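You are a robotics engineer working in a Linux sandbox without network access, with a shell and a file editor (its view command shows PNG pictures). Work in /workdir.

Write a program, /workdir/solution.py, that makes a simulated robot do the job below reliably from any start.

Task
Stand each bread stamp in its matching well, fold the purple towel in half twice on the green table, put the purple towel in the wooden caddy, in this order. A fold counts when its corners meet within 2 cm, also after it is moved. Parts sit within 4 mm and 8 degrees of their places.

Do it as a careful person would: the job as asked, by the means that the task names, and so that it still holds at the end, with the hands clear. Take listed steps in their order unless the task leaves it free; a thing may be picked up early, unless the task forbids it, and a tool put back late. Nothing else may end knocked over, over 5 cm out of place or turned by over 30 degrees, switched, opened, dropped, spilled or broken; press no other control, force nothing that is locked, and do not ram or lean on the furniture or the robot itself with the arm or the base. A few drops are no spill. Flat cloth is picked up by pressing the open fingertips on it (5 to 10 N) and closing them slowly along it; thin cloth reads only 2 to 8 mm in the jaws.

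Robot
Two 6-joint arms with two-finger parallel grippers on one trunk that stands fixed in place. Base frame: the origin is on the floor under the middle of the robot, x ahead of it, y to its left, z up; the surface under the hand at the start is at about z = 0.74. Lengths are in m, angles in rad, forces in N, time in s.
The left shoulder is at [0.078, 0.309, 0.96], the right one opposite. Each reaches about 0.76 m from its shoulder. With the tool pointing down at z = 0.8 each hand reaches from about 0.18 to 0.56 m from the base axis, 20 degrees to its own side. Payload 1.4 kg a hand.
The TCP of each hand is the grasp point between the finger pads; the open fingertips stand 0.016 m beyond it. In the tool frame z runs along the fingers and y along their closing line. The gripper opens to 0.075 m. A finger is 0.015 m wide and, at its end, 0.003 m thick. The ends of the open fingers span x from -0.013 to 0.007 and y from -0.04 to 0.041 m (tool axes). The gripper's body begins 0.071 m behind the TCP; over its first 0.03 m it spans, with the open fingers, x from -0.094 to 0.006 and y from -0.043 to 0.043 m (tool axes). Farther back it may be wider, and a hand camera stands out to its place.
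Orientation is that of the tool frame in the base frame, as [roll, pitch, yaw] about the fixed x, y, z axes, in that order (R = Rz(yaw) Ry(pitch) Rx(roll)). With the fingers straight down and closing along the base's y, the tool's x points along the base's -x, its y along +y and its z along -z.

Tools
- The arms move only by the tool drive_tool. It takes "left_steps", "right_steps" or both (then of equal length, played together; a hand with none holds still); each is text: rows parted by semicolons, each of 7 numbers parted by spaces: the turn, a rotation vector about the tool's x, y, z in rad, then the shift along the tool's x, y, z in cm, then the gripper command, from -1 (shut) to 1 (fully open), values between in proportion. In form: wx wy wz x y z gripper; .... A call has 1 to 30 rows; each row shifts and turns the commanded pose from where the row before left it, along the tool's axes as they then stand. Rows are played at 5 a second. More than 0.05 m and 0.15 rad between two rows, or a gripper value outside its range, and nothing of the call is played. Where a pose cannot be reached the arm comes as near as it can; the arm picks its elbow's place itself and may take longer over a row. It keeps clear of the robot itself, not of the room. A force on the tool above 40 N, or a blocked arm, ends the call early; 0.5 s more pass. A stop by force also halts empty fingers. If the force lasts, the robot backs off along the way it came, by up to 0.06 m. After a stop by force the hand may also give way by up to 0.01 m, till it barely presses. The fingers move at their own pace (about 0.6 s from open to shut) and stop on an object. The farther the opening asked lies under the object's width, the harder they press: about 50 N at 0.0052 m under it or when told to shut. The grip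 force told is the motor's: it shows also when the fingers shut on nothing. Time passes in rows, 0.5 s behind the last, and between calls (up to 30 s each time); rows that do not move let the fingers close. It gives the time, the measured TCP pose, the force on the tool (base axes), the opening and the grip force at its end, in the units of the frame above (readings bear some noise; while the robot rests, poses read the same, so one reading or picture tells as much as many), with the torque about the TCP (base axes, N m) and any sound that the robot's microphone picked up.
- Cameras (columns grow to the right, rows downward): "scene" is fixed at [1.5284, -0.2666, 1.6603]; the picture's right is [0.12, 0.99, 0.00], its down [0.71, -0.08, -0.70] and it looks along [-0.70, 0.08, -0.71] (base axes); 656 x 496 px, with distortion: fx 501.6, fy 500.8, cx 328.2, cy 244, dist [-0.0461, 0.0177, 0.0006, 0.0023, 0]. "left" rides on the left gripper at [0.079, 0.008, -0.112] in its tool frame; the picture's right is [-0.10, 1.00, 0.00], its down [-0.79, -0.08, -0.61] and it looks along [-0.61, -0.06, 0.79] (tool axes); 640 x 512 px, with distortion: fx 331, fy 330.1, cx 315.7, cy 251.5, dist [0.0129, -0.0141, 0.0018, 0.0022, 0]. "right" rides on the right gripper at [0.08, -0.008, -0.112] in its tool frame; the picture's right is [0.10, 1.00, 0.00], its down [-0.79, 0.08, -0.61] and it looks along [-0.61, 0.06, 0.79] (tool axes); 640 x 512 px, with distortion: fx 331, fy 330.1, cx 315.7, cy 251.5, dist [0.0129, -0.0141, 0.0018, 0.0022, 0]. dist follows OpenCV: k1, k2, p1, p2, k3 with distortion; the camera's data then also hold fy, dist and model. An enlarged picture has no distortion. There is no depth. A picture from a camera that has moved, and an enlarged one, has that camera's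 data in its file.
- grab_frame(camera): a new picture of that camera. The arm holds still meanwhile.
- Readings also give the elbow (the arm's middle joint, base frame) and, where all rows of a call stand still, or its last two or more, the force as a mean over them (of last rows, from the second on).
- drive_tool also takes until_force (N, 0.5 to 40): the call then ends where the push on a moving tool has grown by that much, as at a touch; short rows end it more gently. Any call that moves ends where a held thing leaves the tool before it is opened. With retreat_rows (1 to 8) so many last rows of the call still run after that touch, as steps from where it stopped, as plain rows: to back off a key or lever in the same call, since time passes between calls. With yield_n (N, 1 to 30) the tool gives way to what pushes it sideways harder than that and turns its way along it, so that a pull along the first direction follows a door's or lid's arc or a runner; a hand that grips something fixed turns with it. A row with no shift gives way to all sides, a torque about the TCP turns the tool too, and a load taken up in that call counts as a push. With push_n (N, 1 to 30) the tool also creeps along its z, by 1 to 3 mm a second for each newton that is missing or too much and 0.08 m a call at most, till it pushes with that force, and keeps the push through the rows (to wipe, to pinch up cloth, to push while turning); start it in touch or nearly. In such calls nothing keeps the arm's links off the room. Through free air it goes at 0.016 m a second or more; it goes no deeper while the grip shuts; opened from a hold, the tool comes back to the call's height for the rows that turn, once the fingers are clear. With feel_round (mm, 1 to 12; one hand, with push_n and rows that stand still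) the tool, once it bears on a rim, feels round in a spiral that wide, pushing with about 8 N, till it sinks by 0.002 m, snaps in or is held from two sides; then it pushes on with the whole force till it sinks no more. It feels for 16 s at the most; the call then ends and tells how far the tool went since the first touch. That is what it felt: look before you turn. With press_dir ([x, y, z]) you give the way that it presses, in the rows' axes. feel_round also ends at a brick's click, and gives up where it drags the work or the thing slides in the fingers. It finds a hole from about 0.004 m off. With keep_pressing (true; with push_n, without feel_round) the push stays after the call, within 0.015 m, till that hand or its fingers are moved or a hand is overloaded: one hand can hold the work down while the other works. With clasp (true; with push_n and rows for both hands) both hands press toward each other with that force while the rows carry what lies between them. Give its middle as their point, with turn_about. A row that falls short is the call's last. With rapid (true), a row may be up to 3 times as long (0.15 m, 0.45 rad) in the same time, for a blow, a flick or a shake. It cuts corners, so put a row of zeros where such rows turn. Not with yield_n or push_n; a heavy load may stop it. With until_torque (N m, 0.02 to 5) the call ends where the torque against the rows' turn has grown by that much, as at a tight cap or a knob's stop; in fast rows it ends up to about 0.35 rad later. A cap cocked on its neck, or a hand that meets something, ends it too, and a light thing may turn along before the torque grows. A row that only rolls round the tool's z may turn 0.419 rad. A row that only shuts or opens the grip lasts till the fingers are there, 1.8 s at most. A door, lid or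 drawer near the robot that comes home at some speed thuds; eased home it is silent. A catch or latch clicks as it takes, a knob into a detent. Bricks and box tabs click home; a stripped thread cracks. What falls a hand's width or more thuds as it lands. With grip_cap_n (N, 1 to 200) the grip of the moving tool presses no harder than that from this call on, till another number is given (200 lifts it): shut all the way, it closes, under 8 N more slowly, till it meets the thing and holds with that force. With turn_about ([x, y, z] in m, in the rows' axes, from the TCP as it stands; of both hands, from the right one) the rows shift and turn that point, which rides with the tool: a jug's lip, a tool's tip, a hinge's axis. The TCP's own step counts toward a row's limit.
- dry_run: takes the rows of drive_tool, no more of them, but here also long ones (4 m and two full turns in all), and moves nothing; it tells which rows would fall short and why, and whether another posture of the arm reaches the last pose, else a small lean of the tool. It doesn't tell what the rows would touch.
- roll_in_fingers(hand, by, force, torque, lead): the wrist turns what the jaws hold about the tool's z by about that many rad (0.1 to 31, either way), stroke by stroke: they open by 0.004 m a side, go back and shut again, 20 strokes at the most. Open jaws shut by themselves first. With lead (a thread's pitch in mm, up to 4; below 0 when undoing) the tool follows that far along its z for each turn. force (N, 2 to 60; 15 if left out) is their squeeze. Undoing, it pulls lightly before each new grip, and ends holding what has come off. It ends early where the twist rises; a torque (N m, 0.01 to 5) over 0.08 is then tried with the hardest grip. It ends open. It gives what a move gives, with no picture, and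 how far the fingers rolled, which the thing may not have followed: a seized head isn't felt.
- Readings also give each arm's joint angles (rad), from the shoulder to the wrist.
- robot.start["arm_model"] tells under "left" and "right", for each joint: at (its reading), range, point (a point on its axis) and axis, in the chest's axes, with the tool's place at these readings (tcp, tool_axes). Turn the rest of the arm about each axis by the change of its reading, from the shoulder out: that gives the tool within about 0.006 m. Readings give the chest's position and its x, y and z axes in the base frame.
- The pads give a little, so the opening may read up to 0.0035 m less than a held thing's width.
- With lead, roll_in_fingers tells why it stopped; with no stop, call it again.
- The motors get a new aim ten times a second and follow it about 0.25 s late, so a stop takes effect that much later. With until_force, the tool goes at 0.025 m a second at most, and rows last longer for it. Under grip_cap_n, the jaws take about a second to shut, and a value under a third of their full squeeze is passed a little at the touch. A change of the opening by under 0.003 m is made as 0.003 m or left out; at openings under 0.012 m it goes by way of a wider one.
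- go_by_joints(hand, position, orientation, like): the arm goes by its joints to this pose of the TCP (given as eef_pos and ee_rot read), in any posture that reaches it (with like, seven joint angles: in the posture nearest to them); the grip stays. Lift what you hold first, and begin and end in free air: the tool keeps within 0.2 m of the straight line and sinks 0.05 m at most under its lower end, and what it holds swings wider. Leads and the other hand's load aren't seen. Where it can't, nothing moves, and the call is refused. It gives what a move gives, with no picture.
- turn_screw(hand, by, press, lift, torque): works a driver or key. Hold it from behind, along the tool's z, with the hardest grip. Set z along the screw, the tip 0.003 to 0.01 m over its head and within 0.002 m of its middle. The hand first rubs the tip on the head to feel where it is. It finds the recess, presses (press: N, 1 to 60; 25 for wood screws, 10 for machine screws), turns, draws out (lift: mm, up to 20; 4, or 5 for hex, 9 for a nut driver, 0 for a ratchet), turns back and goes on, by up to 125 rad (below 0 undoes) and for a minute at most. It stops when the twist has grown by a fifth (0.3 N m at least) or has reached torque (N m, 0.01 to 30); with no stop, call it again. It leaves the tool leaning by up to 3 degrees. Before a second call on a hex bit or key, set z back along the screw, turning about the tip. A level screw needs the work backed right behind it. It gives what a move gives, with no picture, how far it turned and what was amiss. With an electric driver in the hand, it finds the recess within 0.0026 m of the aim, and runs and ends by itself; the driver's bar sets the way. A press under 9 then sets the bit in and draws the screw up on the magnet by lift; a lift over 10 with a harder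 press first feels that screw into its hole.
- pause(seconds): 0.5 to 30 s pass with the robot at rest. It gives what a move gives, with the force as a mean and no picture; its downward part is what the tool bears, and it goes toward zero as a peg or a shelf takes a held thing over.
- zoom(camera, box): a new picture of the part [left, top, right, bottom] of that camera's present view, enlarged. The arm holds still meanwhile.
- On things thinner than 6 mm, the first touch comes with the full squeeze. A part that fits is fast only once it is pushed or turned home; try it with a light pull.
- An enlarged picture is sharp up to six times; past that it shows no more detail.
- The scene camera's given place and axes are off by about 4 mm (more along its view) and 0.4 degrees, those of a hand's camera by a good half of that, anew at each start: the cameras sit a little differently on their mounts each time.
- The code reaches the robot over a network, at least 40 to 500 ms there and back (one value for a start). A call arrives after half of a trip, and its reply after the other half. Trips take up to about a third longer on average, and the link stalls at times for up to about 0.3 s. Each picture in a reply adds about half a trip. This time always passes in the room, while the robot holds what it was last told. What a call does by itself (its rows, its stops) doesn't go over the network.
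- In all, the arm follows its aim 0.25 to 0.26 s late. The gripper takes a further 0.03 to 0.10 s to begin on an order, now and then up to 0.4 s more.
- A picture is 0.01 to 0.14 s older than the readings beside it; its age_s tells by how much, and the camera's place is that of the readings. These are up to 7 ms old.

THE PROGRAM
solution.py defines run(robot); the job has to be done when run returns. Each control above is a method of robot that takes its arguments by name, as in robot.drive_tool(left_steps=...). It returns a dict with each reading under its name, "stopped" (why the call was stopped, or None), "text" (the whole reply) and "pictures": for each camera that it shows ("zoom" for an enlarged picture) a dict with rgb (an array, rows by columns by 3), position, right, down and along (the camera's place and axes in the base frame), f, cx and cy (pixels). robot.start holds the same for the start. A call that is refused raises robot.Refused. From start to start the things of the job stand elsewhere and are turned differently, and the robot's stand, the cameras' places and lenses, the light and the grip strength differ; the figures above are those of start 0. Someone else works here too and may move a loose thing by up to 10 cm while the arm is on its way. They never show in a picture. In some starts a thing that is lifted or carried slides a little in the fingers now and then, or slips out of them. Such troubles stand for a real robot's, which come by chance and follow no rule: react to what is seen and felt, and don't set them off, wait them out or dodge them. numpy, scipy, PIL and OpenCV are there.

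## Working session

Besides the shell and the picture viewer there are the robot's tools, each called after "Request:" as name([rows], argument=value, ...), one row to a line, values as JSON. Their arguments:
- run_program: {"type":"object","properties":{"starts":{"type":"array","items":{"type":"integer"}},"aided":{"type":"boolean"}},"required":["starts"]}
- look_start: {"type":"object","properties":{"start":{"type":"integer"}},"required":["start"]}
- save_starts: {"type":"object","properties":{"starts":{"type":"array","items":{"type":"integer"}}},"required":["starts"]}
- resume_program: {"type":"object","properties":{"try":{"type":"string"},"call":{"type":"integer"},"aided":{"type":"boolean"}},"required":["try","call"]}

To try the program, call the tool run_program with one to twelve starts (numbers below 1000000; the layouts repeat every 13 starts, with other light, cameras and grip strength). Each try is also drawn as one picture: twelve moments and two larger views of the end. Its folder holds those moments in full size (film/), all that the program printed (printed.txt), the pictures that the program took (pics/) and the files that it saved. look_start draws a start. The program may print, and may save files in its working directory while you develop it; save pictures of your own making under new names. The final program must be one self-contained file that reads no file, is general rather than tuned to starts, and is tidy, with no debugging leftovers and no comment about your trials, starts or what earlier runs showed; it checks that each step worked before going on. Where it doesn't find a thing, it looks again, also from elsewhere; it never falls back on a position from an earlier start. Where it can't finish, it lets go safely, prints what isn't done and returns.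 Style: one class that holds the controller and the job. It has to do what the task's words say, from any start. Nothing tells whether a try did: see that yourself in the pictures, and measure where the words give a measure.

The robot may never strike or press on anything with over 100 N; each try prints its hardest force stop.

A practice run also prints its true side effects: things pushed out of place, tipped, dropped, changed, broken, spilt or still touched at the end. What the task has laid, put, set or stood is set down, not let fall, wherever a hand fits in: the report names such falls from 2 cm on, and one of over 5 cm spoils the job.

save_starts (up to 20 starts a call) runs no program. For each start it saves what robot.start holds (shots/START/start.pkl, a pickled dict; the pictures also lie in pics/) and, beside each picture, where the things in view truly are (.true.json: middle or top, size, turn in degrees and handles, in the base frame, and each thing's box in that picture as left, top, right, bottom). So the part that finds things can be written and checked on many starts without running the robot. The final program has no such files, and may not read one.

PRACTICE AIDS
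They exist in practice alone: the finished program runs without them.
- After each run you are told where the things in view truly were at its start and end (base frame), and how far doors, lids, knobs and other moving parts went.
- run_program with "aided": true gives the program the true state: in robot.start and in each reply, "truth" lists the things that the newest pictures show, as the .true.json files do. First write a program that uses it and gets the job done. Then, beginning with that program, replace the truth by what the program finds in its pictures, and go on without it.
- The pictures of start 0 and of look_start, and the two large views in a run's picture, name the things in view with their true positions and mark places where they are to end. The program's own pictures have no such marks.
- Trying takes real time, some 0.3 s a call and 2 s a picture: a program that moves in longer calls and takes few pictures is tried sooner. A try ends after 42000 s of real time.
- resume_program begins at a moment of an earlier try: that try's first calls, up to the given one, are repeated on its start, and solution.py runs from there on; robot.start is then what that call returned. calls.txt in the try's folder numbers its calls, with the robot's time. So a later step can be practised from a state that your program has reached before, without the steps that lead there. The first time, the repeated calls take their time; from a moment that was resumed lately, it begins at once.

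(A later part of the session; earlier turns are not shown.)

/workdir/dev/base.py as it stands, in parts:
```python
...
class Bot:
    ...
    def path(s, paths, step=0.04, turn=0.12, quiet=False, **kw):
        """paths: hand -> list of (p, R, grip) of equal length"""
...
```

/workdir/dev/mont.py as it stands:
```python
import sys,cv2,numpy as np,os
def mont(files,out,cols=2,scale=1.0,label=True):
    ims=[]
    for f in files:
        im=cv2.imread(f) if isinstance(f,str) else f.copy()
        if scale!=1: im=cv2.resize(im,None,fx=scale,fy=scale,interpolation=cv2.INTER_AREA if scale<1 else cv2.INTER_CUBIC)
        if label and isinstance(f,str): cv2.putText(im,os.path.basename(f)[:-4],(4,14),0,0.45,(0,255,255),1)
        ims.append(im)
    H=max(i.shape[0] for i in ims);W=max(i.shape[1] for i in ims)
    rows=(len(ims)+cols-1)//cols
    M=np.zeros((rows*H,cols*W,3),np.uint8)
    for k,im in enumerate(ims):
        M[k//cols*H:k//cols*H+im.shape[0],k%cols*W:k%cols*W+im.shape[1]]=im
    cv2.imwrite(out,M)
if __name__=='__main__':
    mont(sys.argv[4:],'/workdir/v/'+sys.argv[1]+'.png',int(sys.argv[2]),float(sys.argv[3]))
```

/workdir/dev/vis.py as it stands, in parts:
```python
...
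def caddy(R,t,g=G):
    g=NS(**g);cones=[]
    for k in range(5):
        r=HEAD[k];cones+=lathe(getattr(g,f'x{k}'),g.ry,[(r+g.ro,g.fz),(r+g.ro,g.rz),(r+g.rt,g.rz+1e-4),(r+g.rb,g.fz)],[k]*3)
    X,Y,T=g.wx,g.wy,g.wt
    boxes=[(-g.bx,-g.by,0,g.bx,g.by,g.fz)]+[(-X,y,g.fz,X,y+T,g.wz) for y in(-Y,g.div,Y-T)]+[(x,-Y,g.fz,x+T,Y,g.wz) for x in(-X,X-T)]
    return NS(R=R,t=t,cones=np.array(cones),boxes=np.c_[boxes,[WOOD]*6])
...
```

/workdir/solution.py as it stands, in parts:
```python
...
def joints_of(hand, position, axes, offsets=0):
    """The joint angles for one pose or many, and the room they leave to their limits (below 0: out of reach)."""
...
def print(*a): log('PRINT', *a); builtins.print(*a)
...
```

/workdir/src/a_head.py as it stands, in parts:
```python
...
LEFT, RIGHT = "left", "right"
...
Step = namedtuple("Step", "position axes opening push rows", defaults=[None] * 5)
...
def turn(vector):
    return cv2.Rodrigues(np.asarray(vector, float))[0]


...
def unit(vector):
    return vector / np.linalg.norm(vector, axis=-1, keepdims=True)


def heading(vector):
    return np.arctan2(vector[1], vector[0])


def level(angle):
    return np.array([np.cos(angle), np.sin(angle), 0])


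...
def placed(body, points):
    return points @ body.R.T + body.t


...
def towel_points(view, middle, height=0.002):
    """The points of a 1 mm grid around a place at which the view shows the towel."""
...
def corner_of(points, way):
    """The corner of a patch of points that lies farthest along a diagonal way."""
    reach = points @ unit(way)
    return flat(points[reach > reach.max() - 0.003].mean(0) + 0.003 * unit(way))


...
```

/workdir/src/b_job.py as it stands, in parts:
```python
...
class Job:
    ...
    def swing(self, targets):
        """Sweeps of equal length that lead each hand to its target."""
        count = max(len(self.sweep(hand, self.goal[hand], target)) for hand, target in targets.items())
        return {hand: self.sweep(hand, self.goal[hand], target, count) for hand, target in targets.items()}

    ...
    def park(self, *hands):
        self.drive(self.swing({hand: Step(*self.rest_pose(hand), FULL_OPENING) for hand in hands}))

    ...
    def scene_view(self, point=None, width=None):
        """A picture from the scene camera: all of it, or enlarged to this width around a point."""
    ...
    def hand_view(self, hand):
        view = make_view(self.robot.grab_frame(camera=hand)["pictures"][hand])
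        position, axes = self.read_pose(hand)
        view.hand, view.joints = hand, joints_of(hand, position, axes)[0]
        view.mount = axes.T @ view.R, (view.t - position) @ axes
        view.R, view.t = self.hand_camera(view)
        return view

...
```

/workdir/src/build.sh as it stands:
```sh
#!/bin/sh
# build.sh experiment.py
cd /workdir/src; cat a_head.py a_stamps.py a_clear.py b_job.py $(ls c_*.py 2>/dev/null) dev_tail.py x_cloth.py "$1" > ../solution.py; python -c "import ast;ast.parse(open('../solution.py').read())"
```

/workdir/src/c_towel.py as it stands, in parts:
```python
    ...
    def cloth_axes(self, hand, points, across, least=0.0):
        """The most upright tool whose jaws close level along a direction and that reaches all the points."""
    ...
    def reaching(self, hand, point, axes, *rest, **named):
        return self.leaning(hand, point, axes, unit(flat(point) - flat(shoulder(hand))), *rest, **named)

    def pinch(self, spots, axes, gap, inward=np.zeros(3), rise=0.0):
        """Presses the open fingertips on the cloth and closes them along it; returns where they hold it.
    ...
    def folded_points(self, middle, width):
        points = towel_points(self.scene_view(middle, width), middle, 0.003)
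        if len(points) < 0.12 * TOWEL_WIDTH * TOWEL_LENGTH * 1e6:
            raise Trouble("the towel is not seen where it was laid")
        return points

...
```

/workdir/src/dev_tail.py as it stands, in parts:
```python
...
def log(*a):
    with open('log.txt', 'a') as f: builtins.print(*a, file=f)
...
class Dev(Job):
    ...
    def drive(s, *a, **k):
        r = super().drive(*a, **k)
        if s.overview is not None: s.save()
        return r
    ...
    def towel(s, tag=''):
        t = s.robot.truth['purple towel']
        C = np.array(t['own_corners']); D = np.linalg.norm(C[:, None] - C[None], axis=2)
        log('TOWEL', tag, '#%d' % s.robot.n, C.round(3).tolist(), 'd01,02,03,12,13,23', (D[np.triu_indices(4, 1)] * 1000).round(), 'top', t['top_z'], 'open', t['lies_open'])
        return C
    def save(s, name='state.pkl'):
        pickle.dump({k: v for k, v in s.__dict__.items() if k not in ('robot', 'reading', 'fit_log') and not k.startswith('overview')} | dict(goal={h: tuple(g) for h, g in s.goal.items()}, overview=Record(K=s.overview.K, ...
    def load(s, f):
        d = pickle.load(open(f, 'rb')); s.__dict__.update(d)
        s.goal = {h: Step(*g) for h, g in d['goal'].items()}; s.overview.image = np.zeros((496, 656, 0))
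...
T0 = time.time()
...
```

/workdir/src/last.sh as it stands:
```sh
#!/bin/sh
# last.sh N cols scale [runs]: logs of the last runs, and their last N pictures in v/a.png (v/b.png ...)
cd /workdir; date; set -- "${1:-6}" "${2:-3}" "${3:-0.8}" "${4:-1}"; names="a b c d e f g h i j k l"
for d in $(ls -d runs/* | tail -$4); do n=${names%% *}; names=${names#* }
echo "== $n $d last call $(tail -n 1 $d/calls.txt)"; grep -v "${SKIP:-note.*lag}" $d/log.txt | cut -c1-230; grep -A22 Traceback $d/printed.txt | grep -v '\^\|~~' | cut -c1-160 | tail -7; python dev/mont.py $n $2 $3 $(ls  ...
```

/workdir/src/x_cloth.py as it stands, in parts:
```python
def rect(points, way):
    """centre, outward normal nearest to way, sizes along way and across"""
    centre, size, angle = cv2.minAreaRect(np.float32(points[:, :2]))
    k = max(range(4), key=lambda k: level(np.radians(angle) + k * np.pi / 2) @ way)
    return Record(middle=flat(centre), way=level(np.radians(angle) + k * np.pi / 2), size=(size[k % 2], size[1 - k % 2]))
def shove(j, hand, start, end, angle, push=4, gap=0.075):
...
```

View /workdir/v/a.png

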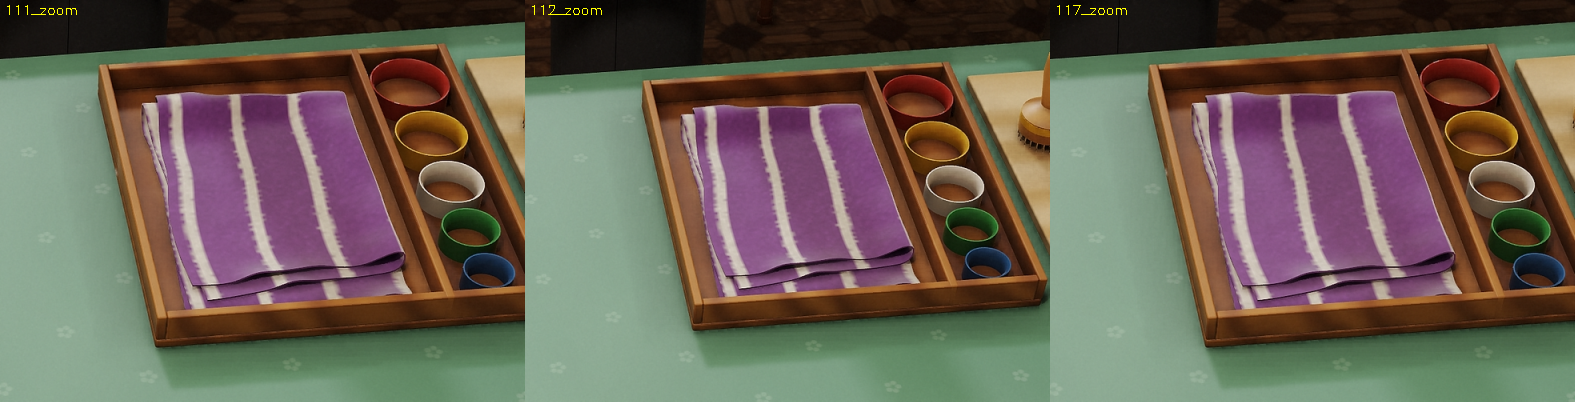

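```bash
cd /workdir && python - <<'E'
s=open('src/dev_tail.py').read()
old=s[s.index("        log('TOWEL'"):s.index("        return C\n")]
new="""        u = unit((np.array(t['centre']) - C.mean(0)) * [1, 1, 0]); a = turn(0.62 * Z) @ u; rel = (C[:3] - C[3]) @ np.array([a, np.cross(a, Z), Z]).T
        if D.max() < 0.09: log('TOWEL', tag, '#%d' % s.robot.n, 'at', C[3].round(3), 'loop,closed,up', *(rel * 1000).round().astype(int), 'max', round(D.max() * 1000), 'top', t['top_z'], 'open', t['lies_open'])
        else: log('TOWEL', tag, '#%d' % s.robot.n, C.round(3).tolist(), 'd01,d23', (D[[0, 2], [1, 3]] * 1000).round(), 'top', t['top_z'], 'open', t['lies_open'])
"""
open('src/dev_tail.py','w').write(s.replace(old,new))
E
cat > src/e61.py <<'E'
def run(robot):
    j = Dev(robot); j.load('/workdir/runs/077_start0/020_state.pkl')
    def inside(x, y): return placed(j.caddy, np.array([x, y, 0]))
    goal = inside(-0.035, -0.31); way = turn(0.62 * Z) @ j.caddy.R[:, 1]
    p = rect(j.folded_points(goal, 0.5), j.caddy.R[:, 1]); j.note(size=p.size)
    shove(j, RIGHT, p.middle, goal, heading(way) - heading(p.way), 6); j.park(RIGHT)
    points = j.folded_points(goal, 0.45); p = rect(points, way); j.note(size=p.size, miss=p.middle - goal, ang=heading(p.way) - heading(way))
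    out = turn(-0.785 * Z) @ p.way; edge = corner_of(points, out); gap = 0.06
    spot = edge + (0.006 - gap / 2) * out
    axes = j.cloth_axes(LEFT, [spot + 0.02 * Z, spot - 0.045 * out + 0.06 * Z], out); j.note(axes=axes[:, 2])
    j.drive(j.swing({LEFT: j.reaching(LEFT, spot + [-0.03, 0, 0.08], axes, gap)}))
    edge2 = corner_of(towel_points(j.hand_view(LEFT), edge, 0.008), out); j.note(edge=edge, edge2=edge2)
    bite = j.pinch({LEFT: edge2 + (0.006 - gap / 2) * out}, {LEFT: axes}, gap, -out, 0.0035)[LEFT]; j.peek(bite - 0.08 * Y, 'pinched')
    def at(p, h, *r, **k): return j.reaching(LEFT, p + h * Z, axes, *r, **k)
    j.drive({LEFT: [at(bite, 0.02, push=0, rows=2), at(bite + 0.01 * Y, 0.055), at(inside(-0.03, -0.16), 0.06)]}, pace=0.025); j.peek(inside(0, -0.22), 'up')
    j.drive({LEFT: [at(inside(-0.025, -0.1), 0.055), at(inside(-0.015, -0.05), 0.035), at(inside(-0.005, -0.005), 0.02)]}, pace=0.025); j.peek(inside(0, -0.1), 'in')
    j.drive({LEFT: [at(inside(-0.005, -0.005), 0.02, 0.03, rows=2), Step(rows=1), at(inside(-0.005, 0.0), 0.13)]})
    j.park(LEFT); j.peek(inside(0, -0.08), 'let go'); j.save()
    goal = inside(0, -0.034); want = j.caddy.R[:, 1]; guess = level(0.62)
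    for k in range(3):
        p = rect(towel_points(j.scene_view(goal, 0.5), goal, 0.012), guess); j.note(size=p.size, miss=p.middle - goal, ang=heading(p.way)); j.towel('state')
        if np.linalg.norm(p.middle - goal) < 0.008 and p.way @ want > 0.997: break
        lead = 0.025 * Y * (k == 0); angle = heading(want) - heading(p.way)
        shove(j, LEFT, p.middle + lead + 0.008 * Z, goal + turn(angle * Z) @ lead + 0.008 * Z, 1.05 * angle, 7); j.park(LEFT); guess = want
    log('real', time.time() - T0)
E
sh src/build.sh e61.py
```

```text
(no output)
```

Request:
resume_program(try="077_start0", call=54, aided=true)

```text
start 0: the program ran to its end; ended at 183 s after 25 calls; force stops 0; side effects: none; picture: runs/082_start0/film.png
truly, at the start (base frame, m): wooden caddy middle [0.476, 0.097, 0.755], turned 89.0 degrees; smallest bread stamp middle [0.487, 0.3, 0.796], turned 90.0 degrees; small bread stamp middle [0.647, 0.314, 0.796], turned 8.0 degrees; medium bread stamp middle [0.314, 0.441, 0.757], turned -160.0 degrees; large bread stamp middle [0.426, 0.3, 0.796], turned 90.0 degrees; largest bread stamp middle [0.559, 0.333, 0.796], turned -11.0 degrees; purple towel middle [0.459, -0.414, 0.74], its own corners [[0.664, -0.215, 0.741], [0.353, -0.155, 0.742], [0.262, -0.606, 0.741], [0.573, -0.655, 0.715]], 100% lying open; green table top [0.67, -0.03, 0.74], turned 90.0 degrees; wooden caddy top [0.476, 0.061, 0.748], turned 89.0 degrees; stamp board middle [0.49, 0.3, 0.745], turned 90.0 degrees
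truly, at the end (base frame, m): wooden caddy middle [0.476, 0.097, 0.755], turned 89.0 degrees; smallest bread stamp middle [0.487, 0.3, 0.796], turned 90.0 degrees; small bread stamp middle [0.647, 0.314, 0.796], turned 8.0 degrees; medium bread stamp middle [0.314, 0.441, 0.757], turned -160.0 degrees; large bread stamp middle [0.426, 0.3, 0.796], turned 90.0 degrees; largest bread stamp middle [0.559, 0.333, 0.796], turned -11.0 degrees; purple towel middle [0.478, 0.066, 0.752], its own corners [[0.586, 0.007, 0.756], [0.585, 0.001, 0.752], [0.588, -0.015, 0.751], [0.59, -0.019, 0.75]], 27% lying open; green table top [0.67, -0.03, 0.74], turned 90.0 degrees; wooden caddy top [0.476, 0.061, 0.748], turned 89.0 degrees; stamp board middle [0.49, 0.3, 0.745], turned 90.0 degrees
```

```bash
cd /workdir && sh src/last.sh 9 3 0.7
```

```text
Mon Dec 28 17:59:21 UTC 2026
== a runs/082_start0 last call 79 182.3 s zoom
TOWEL seen #1 at [ 0.297 -0.314  0.741] loop,closed,up [-3 15  6] [-3  9  3] [-5  0  2] max 16 top 0.762 open 0.28
  note #1 size [0.2537 0.1725]
  note #1 az -0.0416 tilt -0.0 room 0.7688 angle 0.5471 shift [ 0.0633  0.0005 -0.    ]
TOWEL seen #5 at [ 0.414 -0.342  0.741] loop,closed,up [-3 15  6] [-2  9  3] [-5  1  2] max 17 top 0.762 open 0.28
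  note #5 size [0.2637 0.1697] miss [-0.0091  0.0017  0.    ] ang -0.01
  note #5 axes [ 0.3824 -0.0733 -0.9211]
  note #7 edge [ 0.4296 -0.0741  0.74  ] edge2 [ 0.458  -0.0793  0.74  ]
  note #8 misses [[-0.0023  0.0002  0.    ]]
  note #12 planned [[ 0.4455 -0.1322  0.74  ]] got [[ 0.4484 -0.1318  0.7452]] w [0.004]
TOWEL pinched #13 at [ 0.412 -0.338  0.741] loop,closed,up [-1 15  6] [-3  9  3] [-4  0  2] max 16 top 0.777 open 0.26
    widths 0.004 0.0746
TOWEL up #15 at [ 0.408 -0.258  0.741] loop,closed,up [-2 16  6] [-3  9  3] [-4  0  2] max 17 top 0.824 open 0.25
    widths 0.004 0.0746
TOWEL in #17 at [ 0.406 -0.12   0.741] loop,closed,up [ 8 21  5] [ 8 14  3] [0 1 2] max 23 top 0.793 open 0.25
    widths 0.004 0.0746
TOWEL let go #20 at [ 0.405 -0.12   0.741] loop,closed,up [ 5 21  6] [ 7 15  3] [-1  2  2] max 22 top 0.779 open 0.26
    widths 0.0748 0.0746
  note #21 size [0.1944 0.237 ] miss [-0.0415 -0.0674  0.    ] ang 0.3311
TOWEL state #21 at [ 0.405 -0.12   0.741] loop,closed,up [ 5 21  6] [ 7 15  3] [-1  2  2] max 22 top 0.779 open 0.26
  note #21 az -1.2416 tilt -0.0 room 0.4148 angle 1.2865 shift [ 0.0179  0.0509 -0.    ]
  note #25 size [0.1751 0.2467] miss [-0.0021  0.0054  0.    ] ang 1.5597
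TOWEL state #25 at [ 0.59  -0.019  0.75 ] loop,closed,up [ 3 26  6] [ 4 20  2] [2 4 1] max 27 top 0.77 open 0.27
real 618.6890320777893
```

View /workdir/v/a.png

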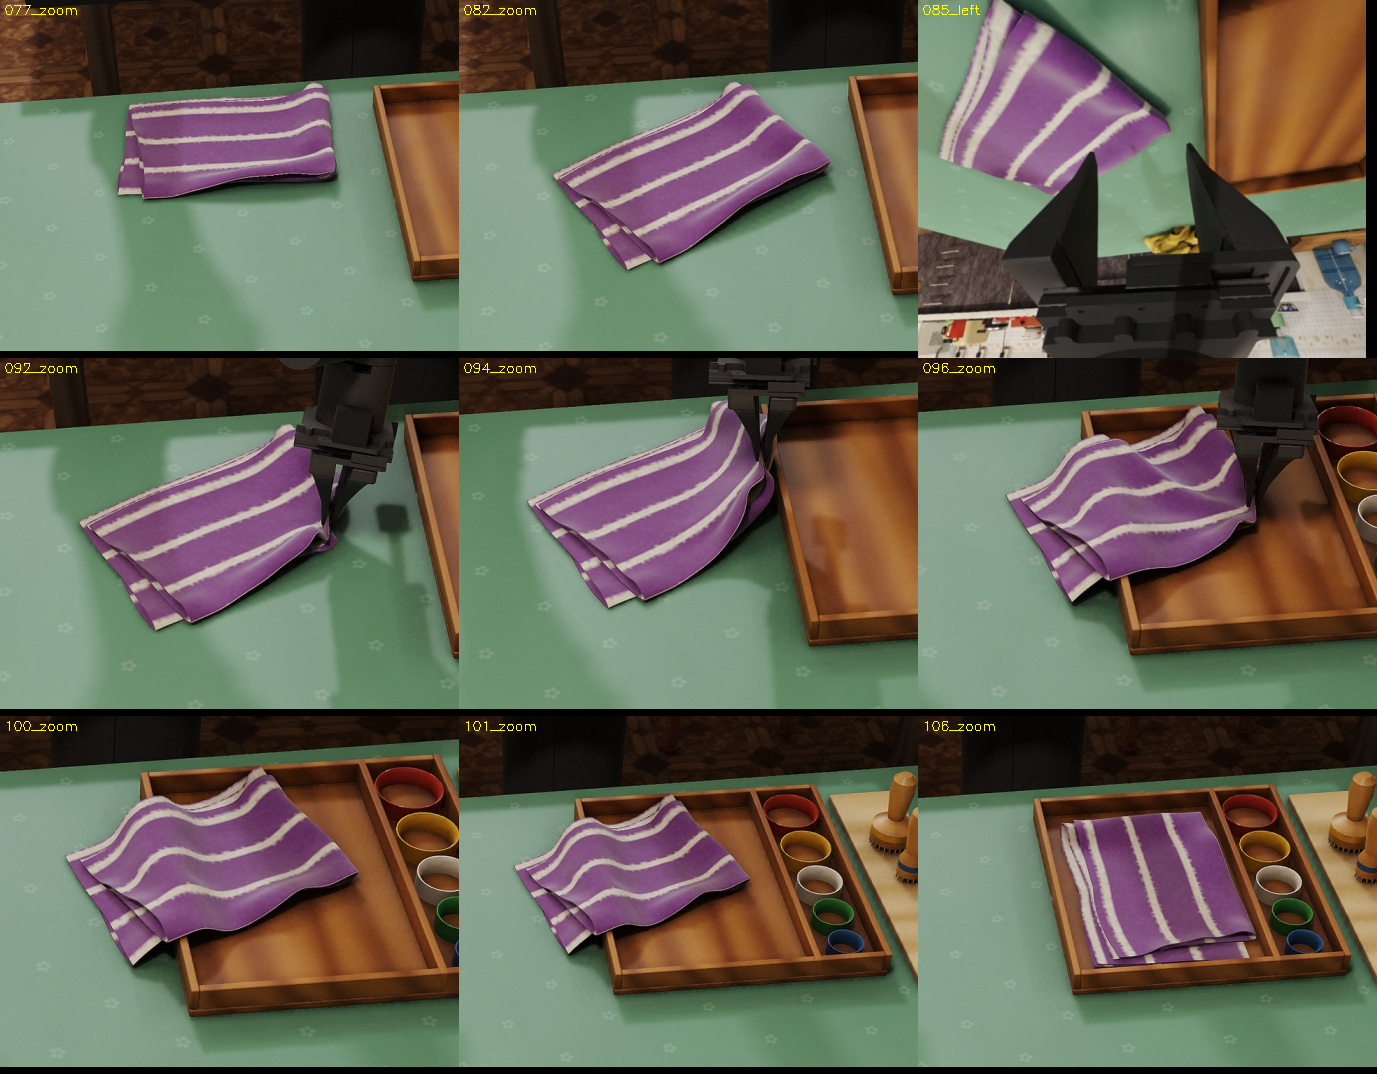

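```bash
cd /workdir && python - <<'E'
s=open('src/e61.py').read()
s=s.replace("way = turn(0.62 * Z) @ j.caddy.R[:, 1]","way = turn((0.62 - np.pi) * Z) @ j.caddy.R[:, 1]")
s=s.replace("goal = inside(-0.035, -0.31)","goal = inside(-0.03, -0.305)")
s=s.replace("    points = j.folded_points(goal, 0.45); p = rect(points, way)","    way = -way; points = j.folded_points(goal, 0.45); p = rect(points, way)")
s=s.replace("gap = 0.06\n","gap = 0.055\n")
s=s.replace("at(bite + 0.01 * Y, 0.055), at(inside(-0.03, -0.16), 0.06)","at(bite + 0.01 * Y, 0.06), at(inside(-0.03, -0.16), 0.07)").replace("at(inside(-0.025, -0.1), 0.055), at(inside(-0.015, -0.05), 0.035)","at(inside(-0.025, -0.1), 0.07), at(inside(-0.015, -0.04), 0.05)")
open('src/e62.py','w').write(s)
s=open('src/dev_tail.py').read()
E
sh src/build.sh e62.py
```

```text
(no output)
```

Request:
resume_program(try="077_start0", call=54, aided=true)

```text
start 0: the program ran to its end; ended at 213 s after 34 calls; force stops 0; side effects: none; picture: runs/083_start0/film.png
truly, at the start (base frame, m): wooden caddy middle [0.476, 0.097, 0.755], turned 89.0 degrees; smallest bread stamp middle [0.487, 0.3, 0.796], turned 90.0 degrees; small bread stamp middle [0.647, 0.314, 0.796], turned 8.0 degrees; medium bread stamp middle [0.314, 0.441, 0.757], turned -160.0 degrees; large bread stamp middle [0.426, 0.3, 0.796], turned 90.0 degrees; largest bread stamp middle [0.559, 0.333, 0.796], turned -11.0 degrees; purple towel middle [0.459, -0.414, 0.74], its own corners [[0.664, -0.215, 0.741], [0.353, -0.155, 0.742], [0.262, -0.606, 0.741], [0.573, -0.655, 0.715]], 100% lying open; green table top [0.67, -0.03, 0.74], turned 90.0 degrees; wooden caddy top [0.476, 0.061, 0.748], turned 89.0 degrees; stamp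 board middle [0.49, 0.3, 0.745], turned 90.0 degrees
truly, at the end (base frame, m): wooden caddy middle [0.515, 0.247, 0.755], turned 79.0 degrees; smallest bread stamp middle [0.52, 0.429, 0.796], turned 80.0 degrees; small bread stamp middle [0.678, 0.407, 0.796], turned -3.0 degrees; medium bread stamp middle [0.314, 0.441, 0.757], turned -160.0 degrees; large bread stamp middle [0.458, 0.434, 0.796], turned 81.0 degrees; largest bread stamp middle [0.596, 0.444, 0.796], turned -22.0 degrees; purple towel middle [0.477, 0.043, 0.746], its own corners [[0.387, 0.121, 0.768], [0.397, 0.122, 0.756], [0.391, 0.127, 0.77], [0.425, 0.121, 0.748]], 24% lying open; green table top [0.67, -0.03, 0.74], turned 90.0 degrees; wooden caddy top [0.508, 0.212, 0.748], turned 79.0 degrees; stamp board middle [0.523, 0.429, 0.745], turned 79.0 degrees
```

```bash
cd /workdir && sh src/last.sh 9 3 0.7
```

```text
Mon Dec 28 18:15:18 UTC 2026
== a runs/083_start0 last call 88 213.1 s drive_tool
TOWEL seen #1 at [ 0.297 -0.314  0.741] loop,closed,up [-3 15  6] [-3  9  3] [-5  0  2] max 16 top 0.762 open 0.28
  note #1 size [0.2542 0.1719]
  note #1 az 1.5584 tilt -0.0 room 0.8231 angle -2.5973 shift [ 0.0683  0.0055 -0.    ]
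TOWEL seen #5 at [ 0.442 -0.076  0.741] loop,closed,up [-3 14  6] [-3  8  3] [-4 -1  2] max 15 top 0.762 open 0.28
  note #5 size [0.2307 0.1791] miss [-0.0159 -0.0008  0.    ] ang -0.088
  note #5 axes [ 0.3756 -0.1029 -0.9211]
  note #7 edge [ 0.4409 -0.0744  0.74  ] edge2 [ 0.4358 -0.074   0.74  ]
  note #8 misses [[-0.0018  0.0002  0.    ]]
  TEXT 13 left hand out of reach, approached as far as the arm can: row 1 (row 1: the arm can't take that pose from this posture; short by 0.0 m and 0.07 rad)
  note #14 planned [[ 0.421  -0.1211  0.74  ]] got [[ 0.4271 -0.1223  0.7492]] w [0.0032]
TOWEL pinched #15 at [ 0.448 -0.074  0.741] loop,closed,up [21 43 17] [22 30  8] [ 7 38  3] max 50 top 0.771 open 0.27
    widths 0.0032 0.0746
TOWEL up #17 at [ 0.441 -0.044  0.742] loop,closed,up [ 0 20 42] [ 1  4 33] [-13  14  32] max 46 top 0.798 open 0.25
    widths 0.0032 0.0746
TOWEL in #19 at [0.491 0.053 0.742] loop,closed,up [-6 15 41] [-6  0 34] [-16   9  31] max 44 top 0.796 open 0.24
    widths 0.0032 0.0746
TOWEL let go #22 at [0.499 0.086 0.741] loop,closed,up [-4 14 19] [ 0  9 12] [-3  9 29] max 30 top 0.77 open 0.27
    widths 0.0748 0.0746
  note #23 size [0.1769 0.2377] miss [-0.007  -0.0919  0.    ] ang 0.353
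TOWEL state #23 at [0.499 0.086 0.741] loop,closed,up [-4 14 19] [ 0  9 12] [-3  9 29] max 30 top 0.77 open 0.27
  note #23 az -1.6416 tilt -0.0 room 0.1043 angle 1.2635 shift [-0.0163  0.0759 -0.    ]
  note #27 size [0.1637 0.2528] miss [-0.0097 -0.0306  0.    ] ang 1.3516
TOWEL state #27 at [0.436 0.117 0.751] loop,closed,up [-46  12  24] [-34   5  15] [-39   1  30] max 54 top 0.783 open 0.25
  note #27 az -0.7416 tilt -0.0 room 0.1776 angle 0.215 shift [ 0.0097  0.0306 -0.    ]
  note #31 size [0.1589 0.2511] miss [-0.0063 -0.0257  0.    ] ang 1.3528
TOWEL state #31 at [0.433 0.119 0.749] loop,closed,up [-43   8  24] [-32   3  12] [-37   1  28] max 50 top 0.782 open 0.24
  note #31 az -0.7416 tilt -0.0 room 0.1783 angle 0.2137 shift [ 0.0063  0.0257 -0.    ]
real 767.5063843727112
```

View /workdir/v/a.png

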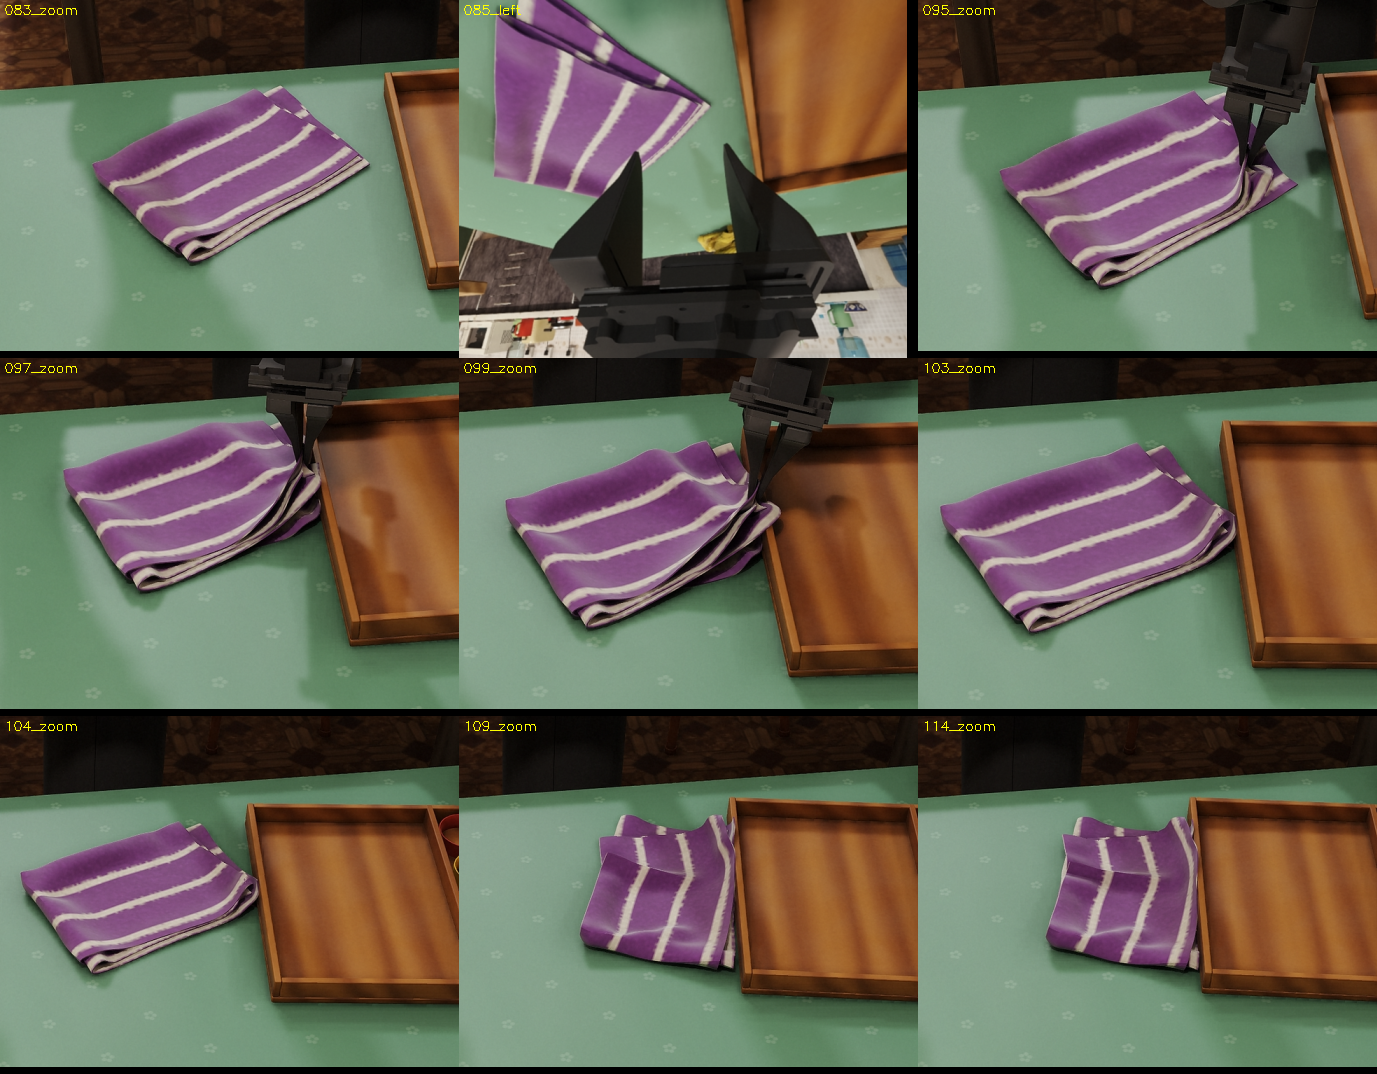

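```bash
cd /workdir && cat src/a_clear.py && cat > /tmp/t.py <<'E'
import sys,pickle; sys.path.insert(0,'/workdir')
from solution import *
for r in ('083','079','082'):
  for n in range(8,15):
    try: d=pickle.load(open(f'runs/{r}_start0/{n:03d}_state.pkl','rb'))
    except FileNotFoundError: continue
    q,room=joints_of(LEFT,*d['aim'][LEFT]); g=d['goal'][LEFT]
    print(r,n,q,round(float(room),3),d['aim'][LEFT][0],g[2:4])
E
python /tmp/t.py; grep -n "TEXT" runs/083_start0/log.txt; sed -n 60,72p runs/083_start0/calls.txt
```

```text
# ---------------------------------------------------------------- keeping clear

def hand_points(opening):
    """Points on the fingers, the gripper's body and the camera, in the tool's frame."""
    points = []
    for z, back, thickness in FINGER_SECTIONS:
        for x, y in product(np.linspace(back, 0.008, int((0.008 - back) / 0.013) + 2), opening / 2 + np.array([0, thickness])):
            points += [(x, y, z), (x, -y, z)]
    points += product(np.linspace(-0.094, 0.006, 8), np.linspace(-0.043, 0.043, 6), [-0.071])
    points += product((-0.094, 0.006), np.linspace(-0.043, 0.043, 6), [-0.087])
    points += product(np.linspace(-0.015, 0.07, 8), (-0.008, 0.008), [-0.117])
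    points += [(x, y, z) for x, z in ((0.073, -0.12), (0.092, -0.107), (0.103, -0.124)) for y in (-0.02, -0.007, 0.007, 0.02)]
    return np.array(points)


def stamp_points(stamp):
    """Points on a stamp's surface."""
    rings = [[radius * level(angle) + along * Z for angle in np.arange(12) * np.pi / 6] for radius, along in stamp_profile(stamp.kind)]
    return placed(stamp, np.vstack([rings[i] for i in (1, 3, 6, 8, 10)]))


def gaps(points, bodies):
    """Roughly how far points stay from the table and from these bodies, up to 2 cm."""
    gap = np.minimum(points[..., 2] - TABLE_Z, 0.02)
    for body in bodies:
        near = points[..., 2] < body.t[2] + (0.05 if len(body.boxes) else 0.115)
        local = (points[near] - body.t) @ body.R
        if len(body.boxes):
            found = np.maximum(body.boxes[:, :3] - local[:, None], local[:, None] - body.boxes[:, 3:6]).max(2).min(1)
        else:
            radius, along = stamp_profile(body.kind)[1:-1].T
            found = np.maximum(np.hypot(*local.T[:2]) - np.interp(local[:, 2], along, radius), abs(local[:, 2] - 0.046) - 0.046)
        gap[near] = np.minimum(gap[near], found)
    return gap


def hand_gaps(positions, axes, opening, bodies):
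    """How far the hand stays from everything at each pose; its fingertips may come down to what a thing lies on."""
    points = hand_points(opening)
    return gaps(positions[:, None] + points @ axes.transpose(0, 2, 1) + 0.01 * (points[:, 2:] > -0.015) * Z, bodies).min(1)


def backing(axes):
    """The way along which the open fingers leave a stamp, and come to it."""
    return unit(Z - axes[..., 2])
083 8 [0.8693 1.017  1.2785 0.4577 1.7552 0.5984] 0.68 [ 0.404  -0.0977  0.7436] (np.float64(0.055), np.float64(4.0))
083 9 [0.8872 1.0416 1.2329 0.4731 1.748  0.6207] 0.623 [ 0.4001 -0.111   0.7431] (np.float64(0.042333333333333334), np.float64(4.0))
083 10 [0.8827 1.0319 1.2576 0.441  1.7217 0.6269] 0.653 [ 0.3991 -0.1133  0.743 ] (np.float64(0.029666666666666668), np.float64(4.0))
083 11 [0.8735 1.0155 1.3014 0.3857 1.6784 0.6362] 0.709 [ 0.3979 -0.116   0.7427] (np.float64(0.017), np.float64(4.0))
083 12 [0.8856 1.0328 1.2676 0.4036 1.6832 0.6473] 0.666 [ 0.3959 -0.1232  0.7424] (np.float64(0.0), np.float64(4.0))
083 13 [0.8778 0.9819 1.2551 0.377  1.6845 0.6428] 0.65 [ 0.4126 -0.1361  0.7754] (np.float64(0.0), 0.0)
083 14 [0.8778 0.9819 1.2551 0.377  1.6845 0.6428] 0.65 [ 0.4126 -0.1361  0.7754] (np.float64(0.0), np.float64(0.0))
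079 8 [0.8934 1.1255 1.1023 0.4953 1.9563 0.8455] 0.472 [ 0.4359 -0.1163  0.74  ] (np.float64(0.06), np.float64(4.0))
079 9 [0.9076 1.1706 1.0153 0.5318 1.9521 0.8641] 0.383 [ 0.4357 -0.1309  0.7392] (np.float64(0.04566666666666667), np.float64(4.0))
079 10 [0.905  1.1558 1.0513 0.4886 1.9329 0.8706] 0.419 [ 0.4354 -0.1336  0.7391] (np.float64(0.03133333333333334), np.float64(4.0))
079 11 [0.8984 1.1265 1.124  0.405  1.8976 0.8819] 0.496 [ 0.4348 -0.1367  0.7387] (np.float64(0.017), np.float64(4.0))
079 12 [0.9102 1.1655 1.0461 0.4478 1.9028 0.8929] 0.413 [ 0.4348 -0.1469  0.7382] (np.float64(0.0), np.float64(4.0))
079 13 [0.9025 1.1045 1.0248 0.3872 1.9445 0.8914] 0.392 [ 0.4632 -0.1642  0.7879] (np.float64(0.0), 0.0)
079 14 [0.9025 1.1045 1.0248 0.3872 1.9445 0.8914] 0.392 [ 0.4632 -0.1642  0.7879] (np.float64(0.0), np.float64(0.0))
082 8 [0.8516 1.1214 1.0726 0.5732 1.7795 0.6544] 0.441 [ 0.4271 -0.1067  0.7422] (np.float64(0.06), np.float64(4.0))
082 9 [0.8694 1.1574 1.004  0.6004 1.773  0.6761] 0.372 [ 0.4241 -0.1211  0.7416] (np.float64(0.04566666666666667), np.float64(4.0))
082 10 [0.8658 1.1443 1.0354 0.5639 1.7482 0.6823] 0.402 [ 0.4233 -0.1238  0.7415] (np.float64(0.03133333333333334), np.float64(4.0))
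082 11 [0.8561 1.117  1.1021 0.4909 1.7023 0.6918] 0.472 [ 0.4221 -0.1265  0.7412] (np.float64(0.017), np.float64(4.0))
082 12 [0.8665 1.1383 1.0598 0.5132 1.7063 0.7014] 0.427 [ 0.4208 -0.1334  0.7409] (np.float64(0.0), np.float64(4.0))
082 14 [0.8275 0.8841 1.2038 0.6416 1.8197 0.6162] 0.587 [ 0.4311 -0.0796  0.8228] (np.float64(0.0), np.float64(0.0))
12:  TEXT 13 left hand out of reach, approached as far as the arm can: row 1 (row 1: the arm can't take that pose from this posture; short by 0.0 m and 0.07 rad)
60 150.4 s drive_tool
61 150.7 s grab_frame
62 152.7 s drive_tool
63 154.3 s drive_tool
64 156.2 s drive_tool
65 157.8 s drive_tool
66 159.3 s drive_tool
67 160.8 s drive_tool
68 162.5 s drive_tool
69 162.8 s zoom
70 165.2 s drive_tool
71 165.6 s zoom
72 168.2 s drive_tool
```

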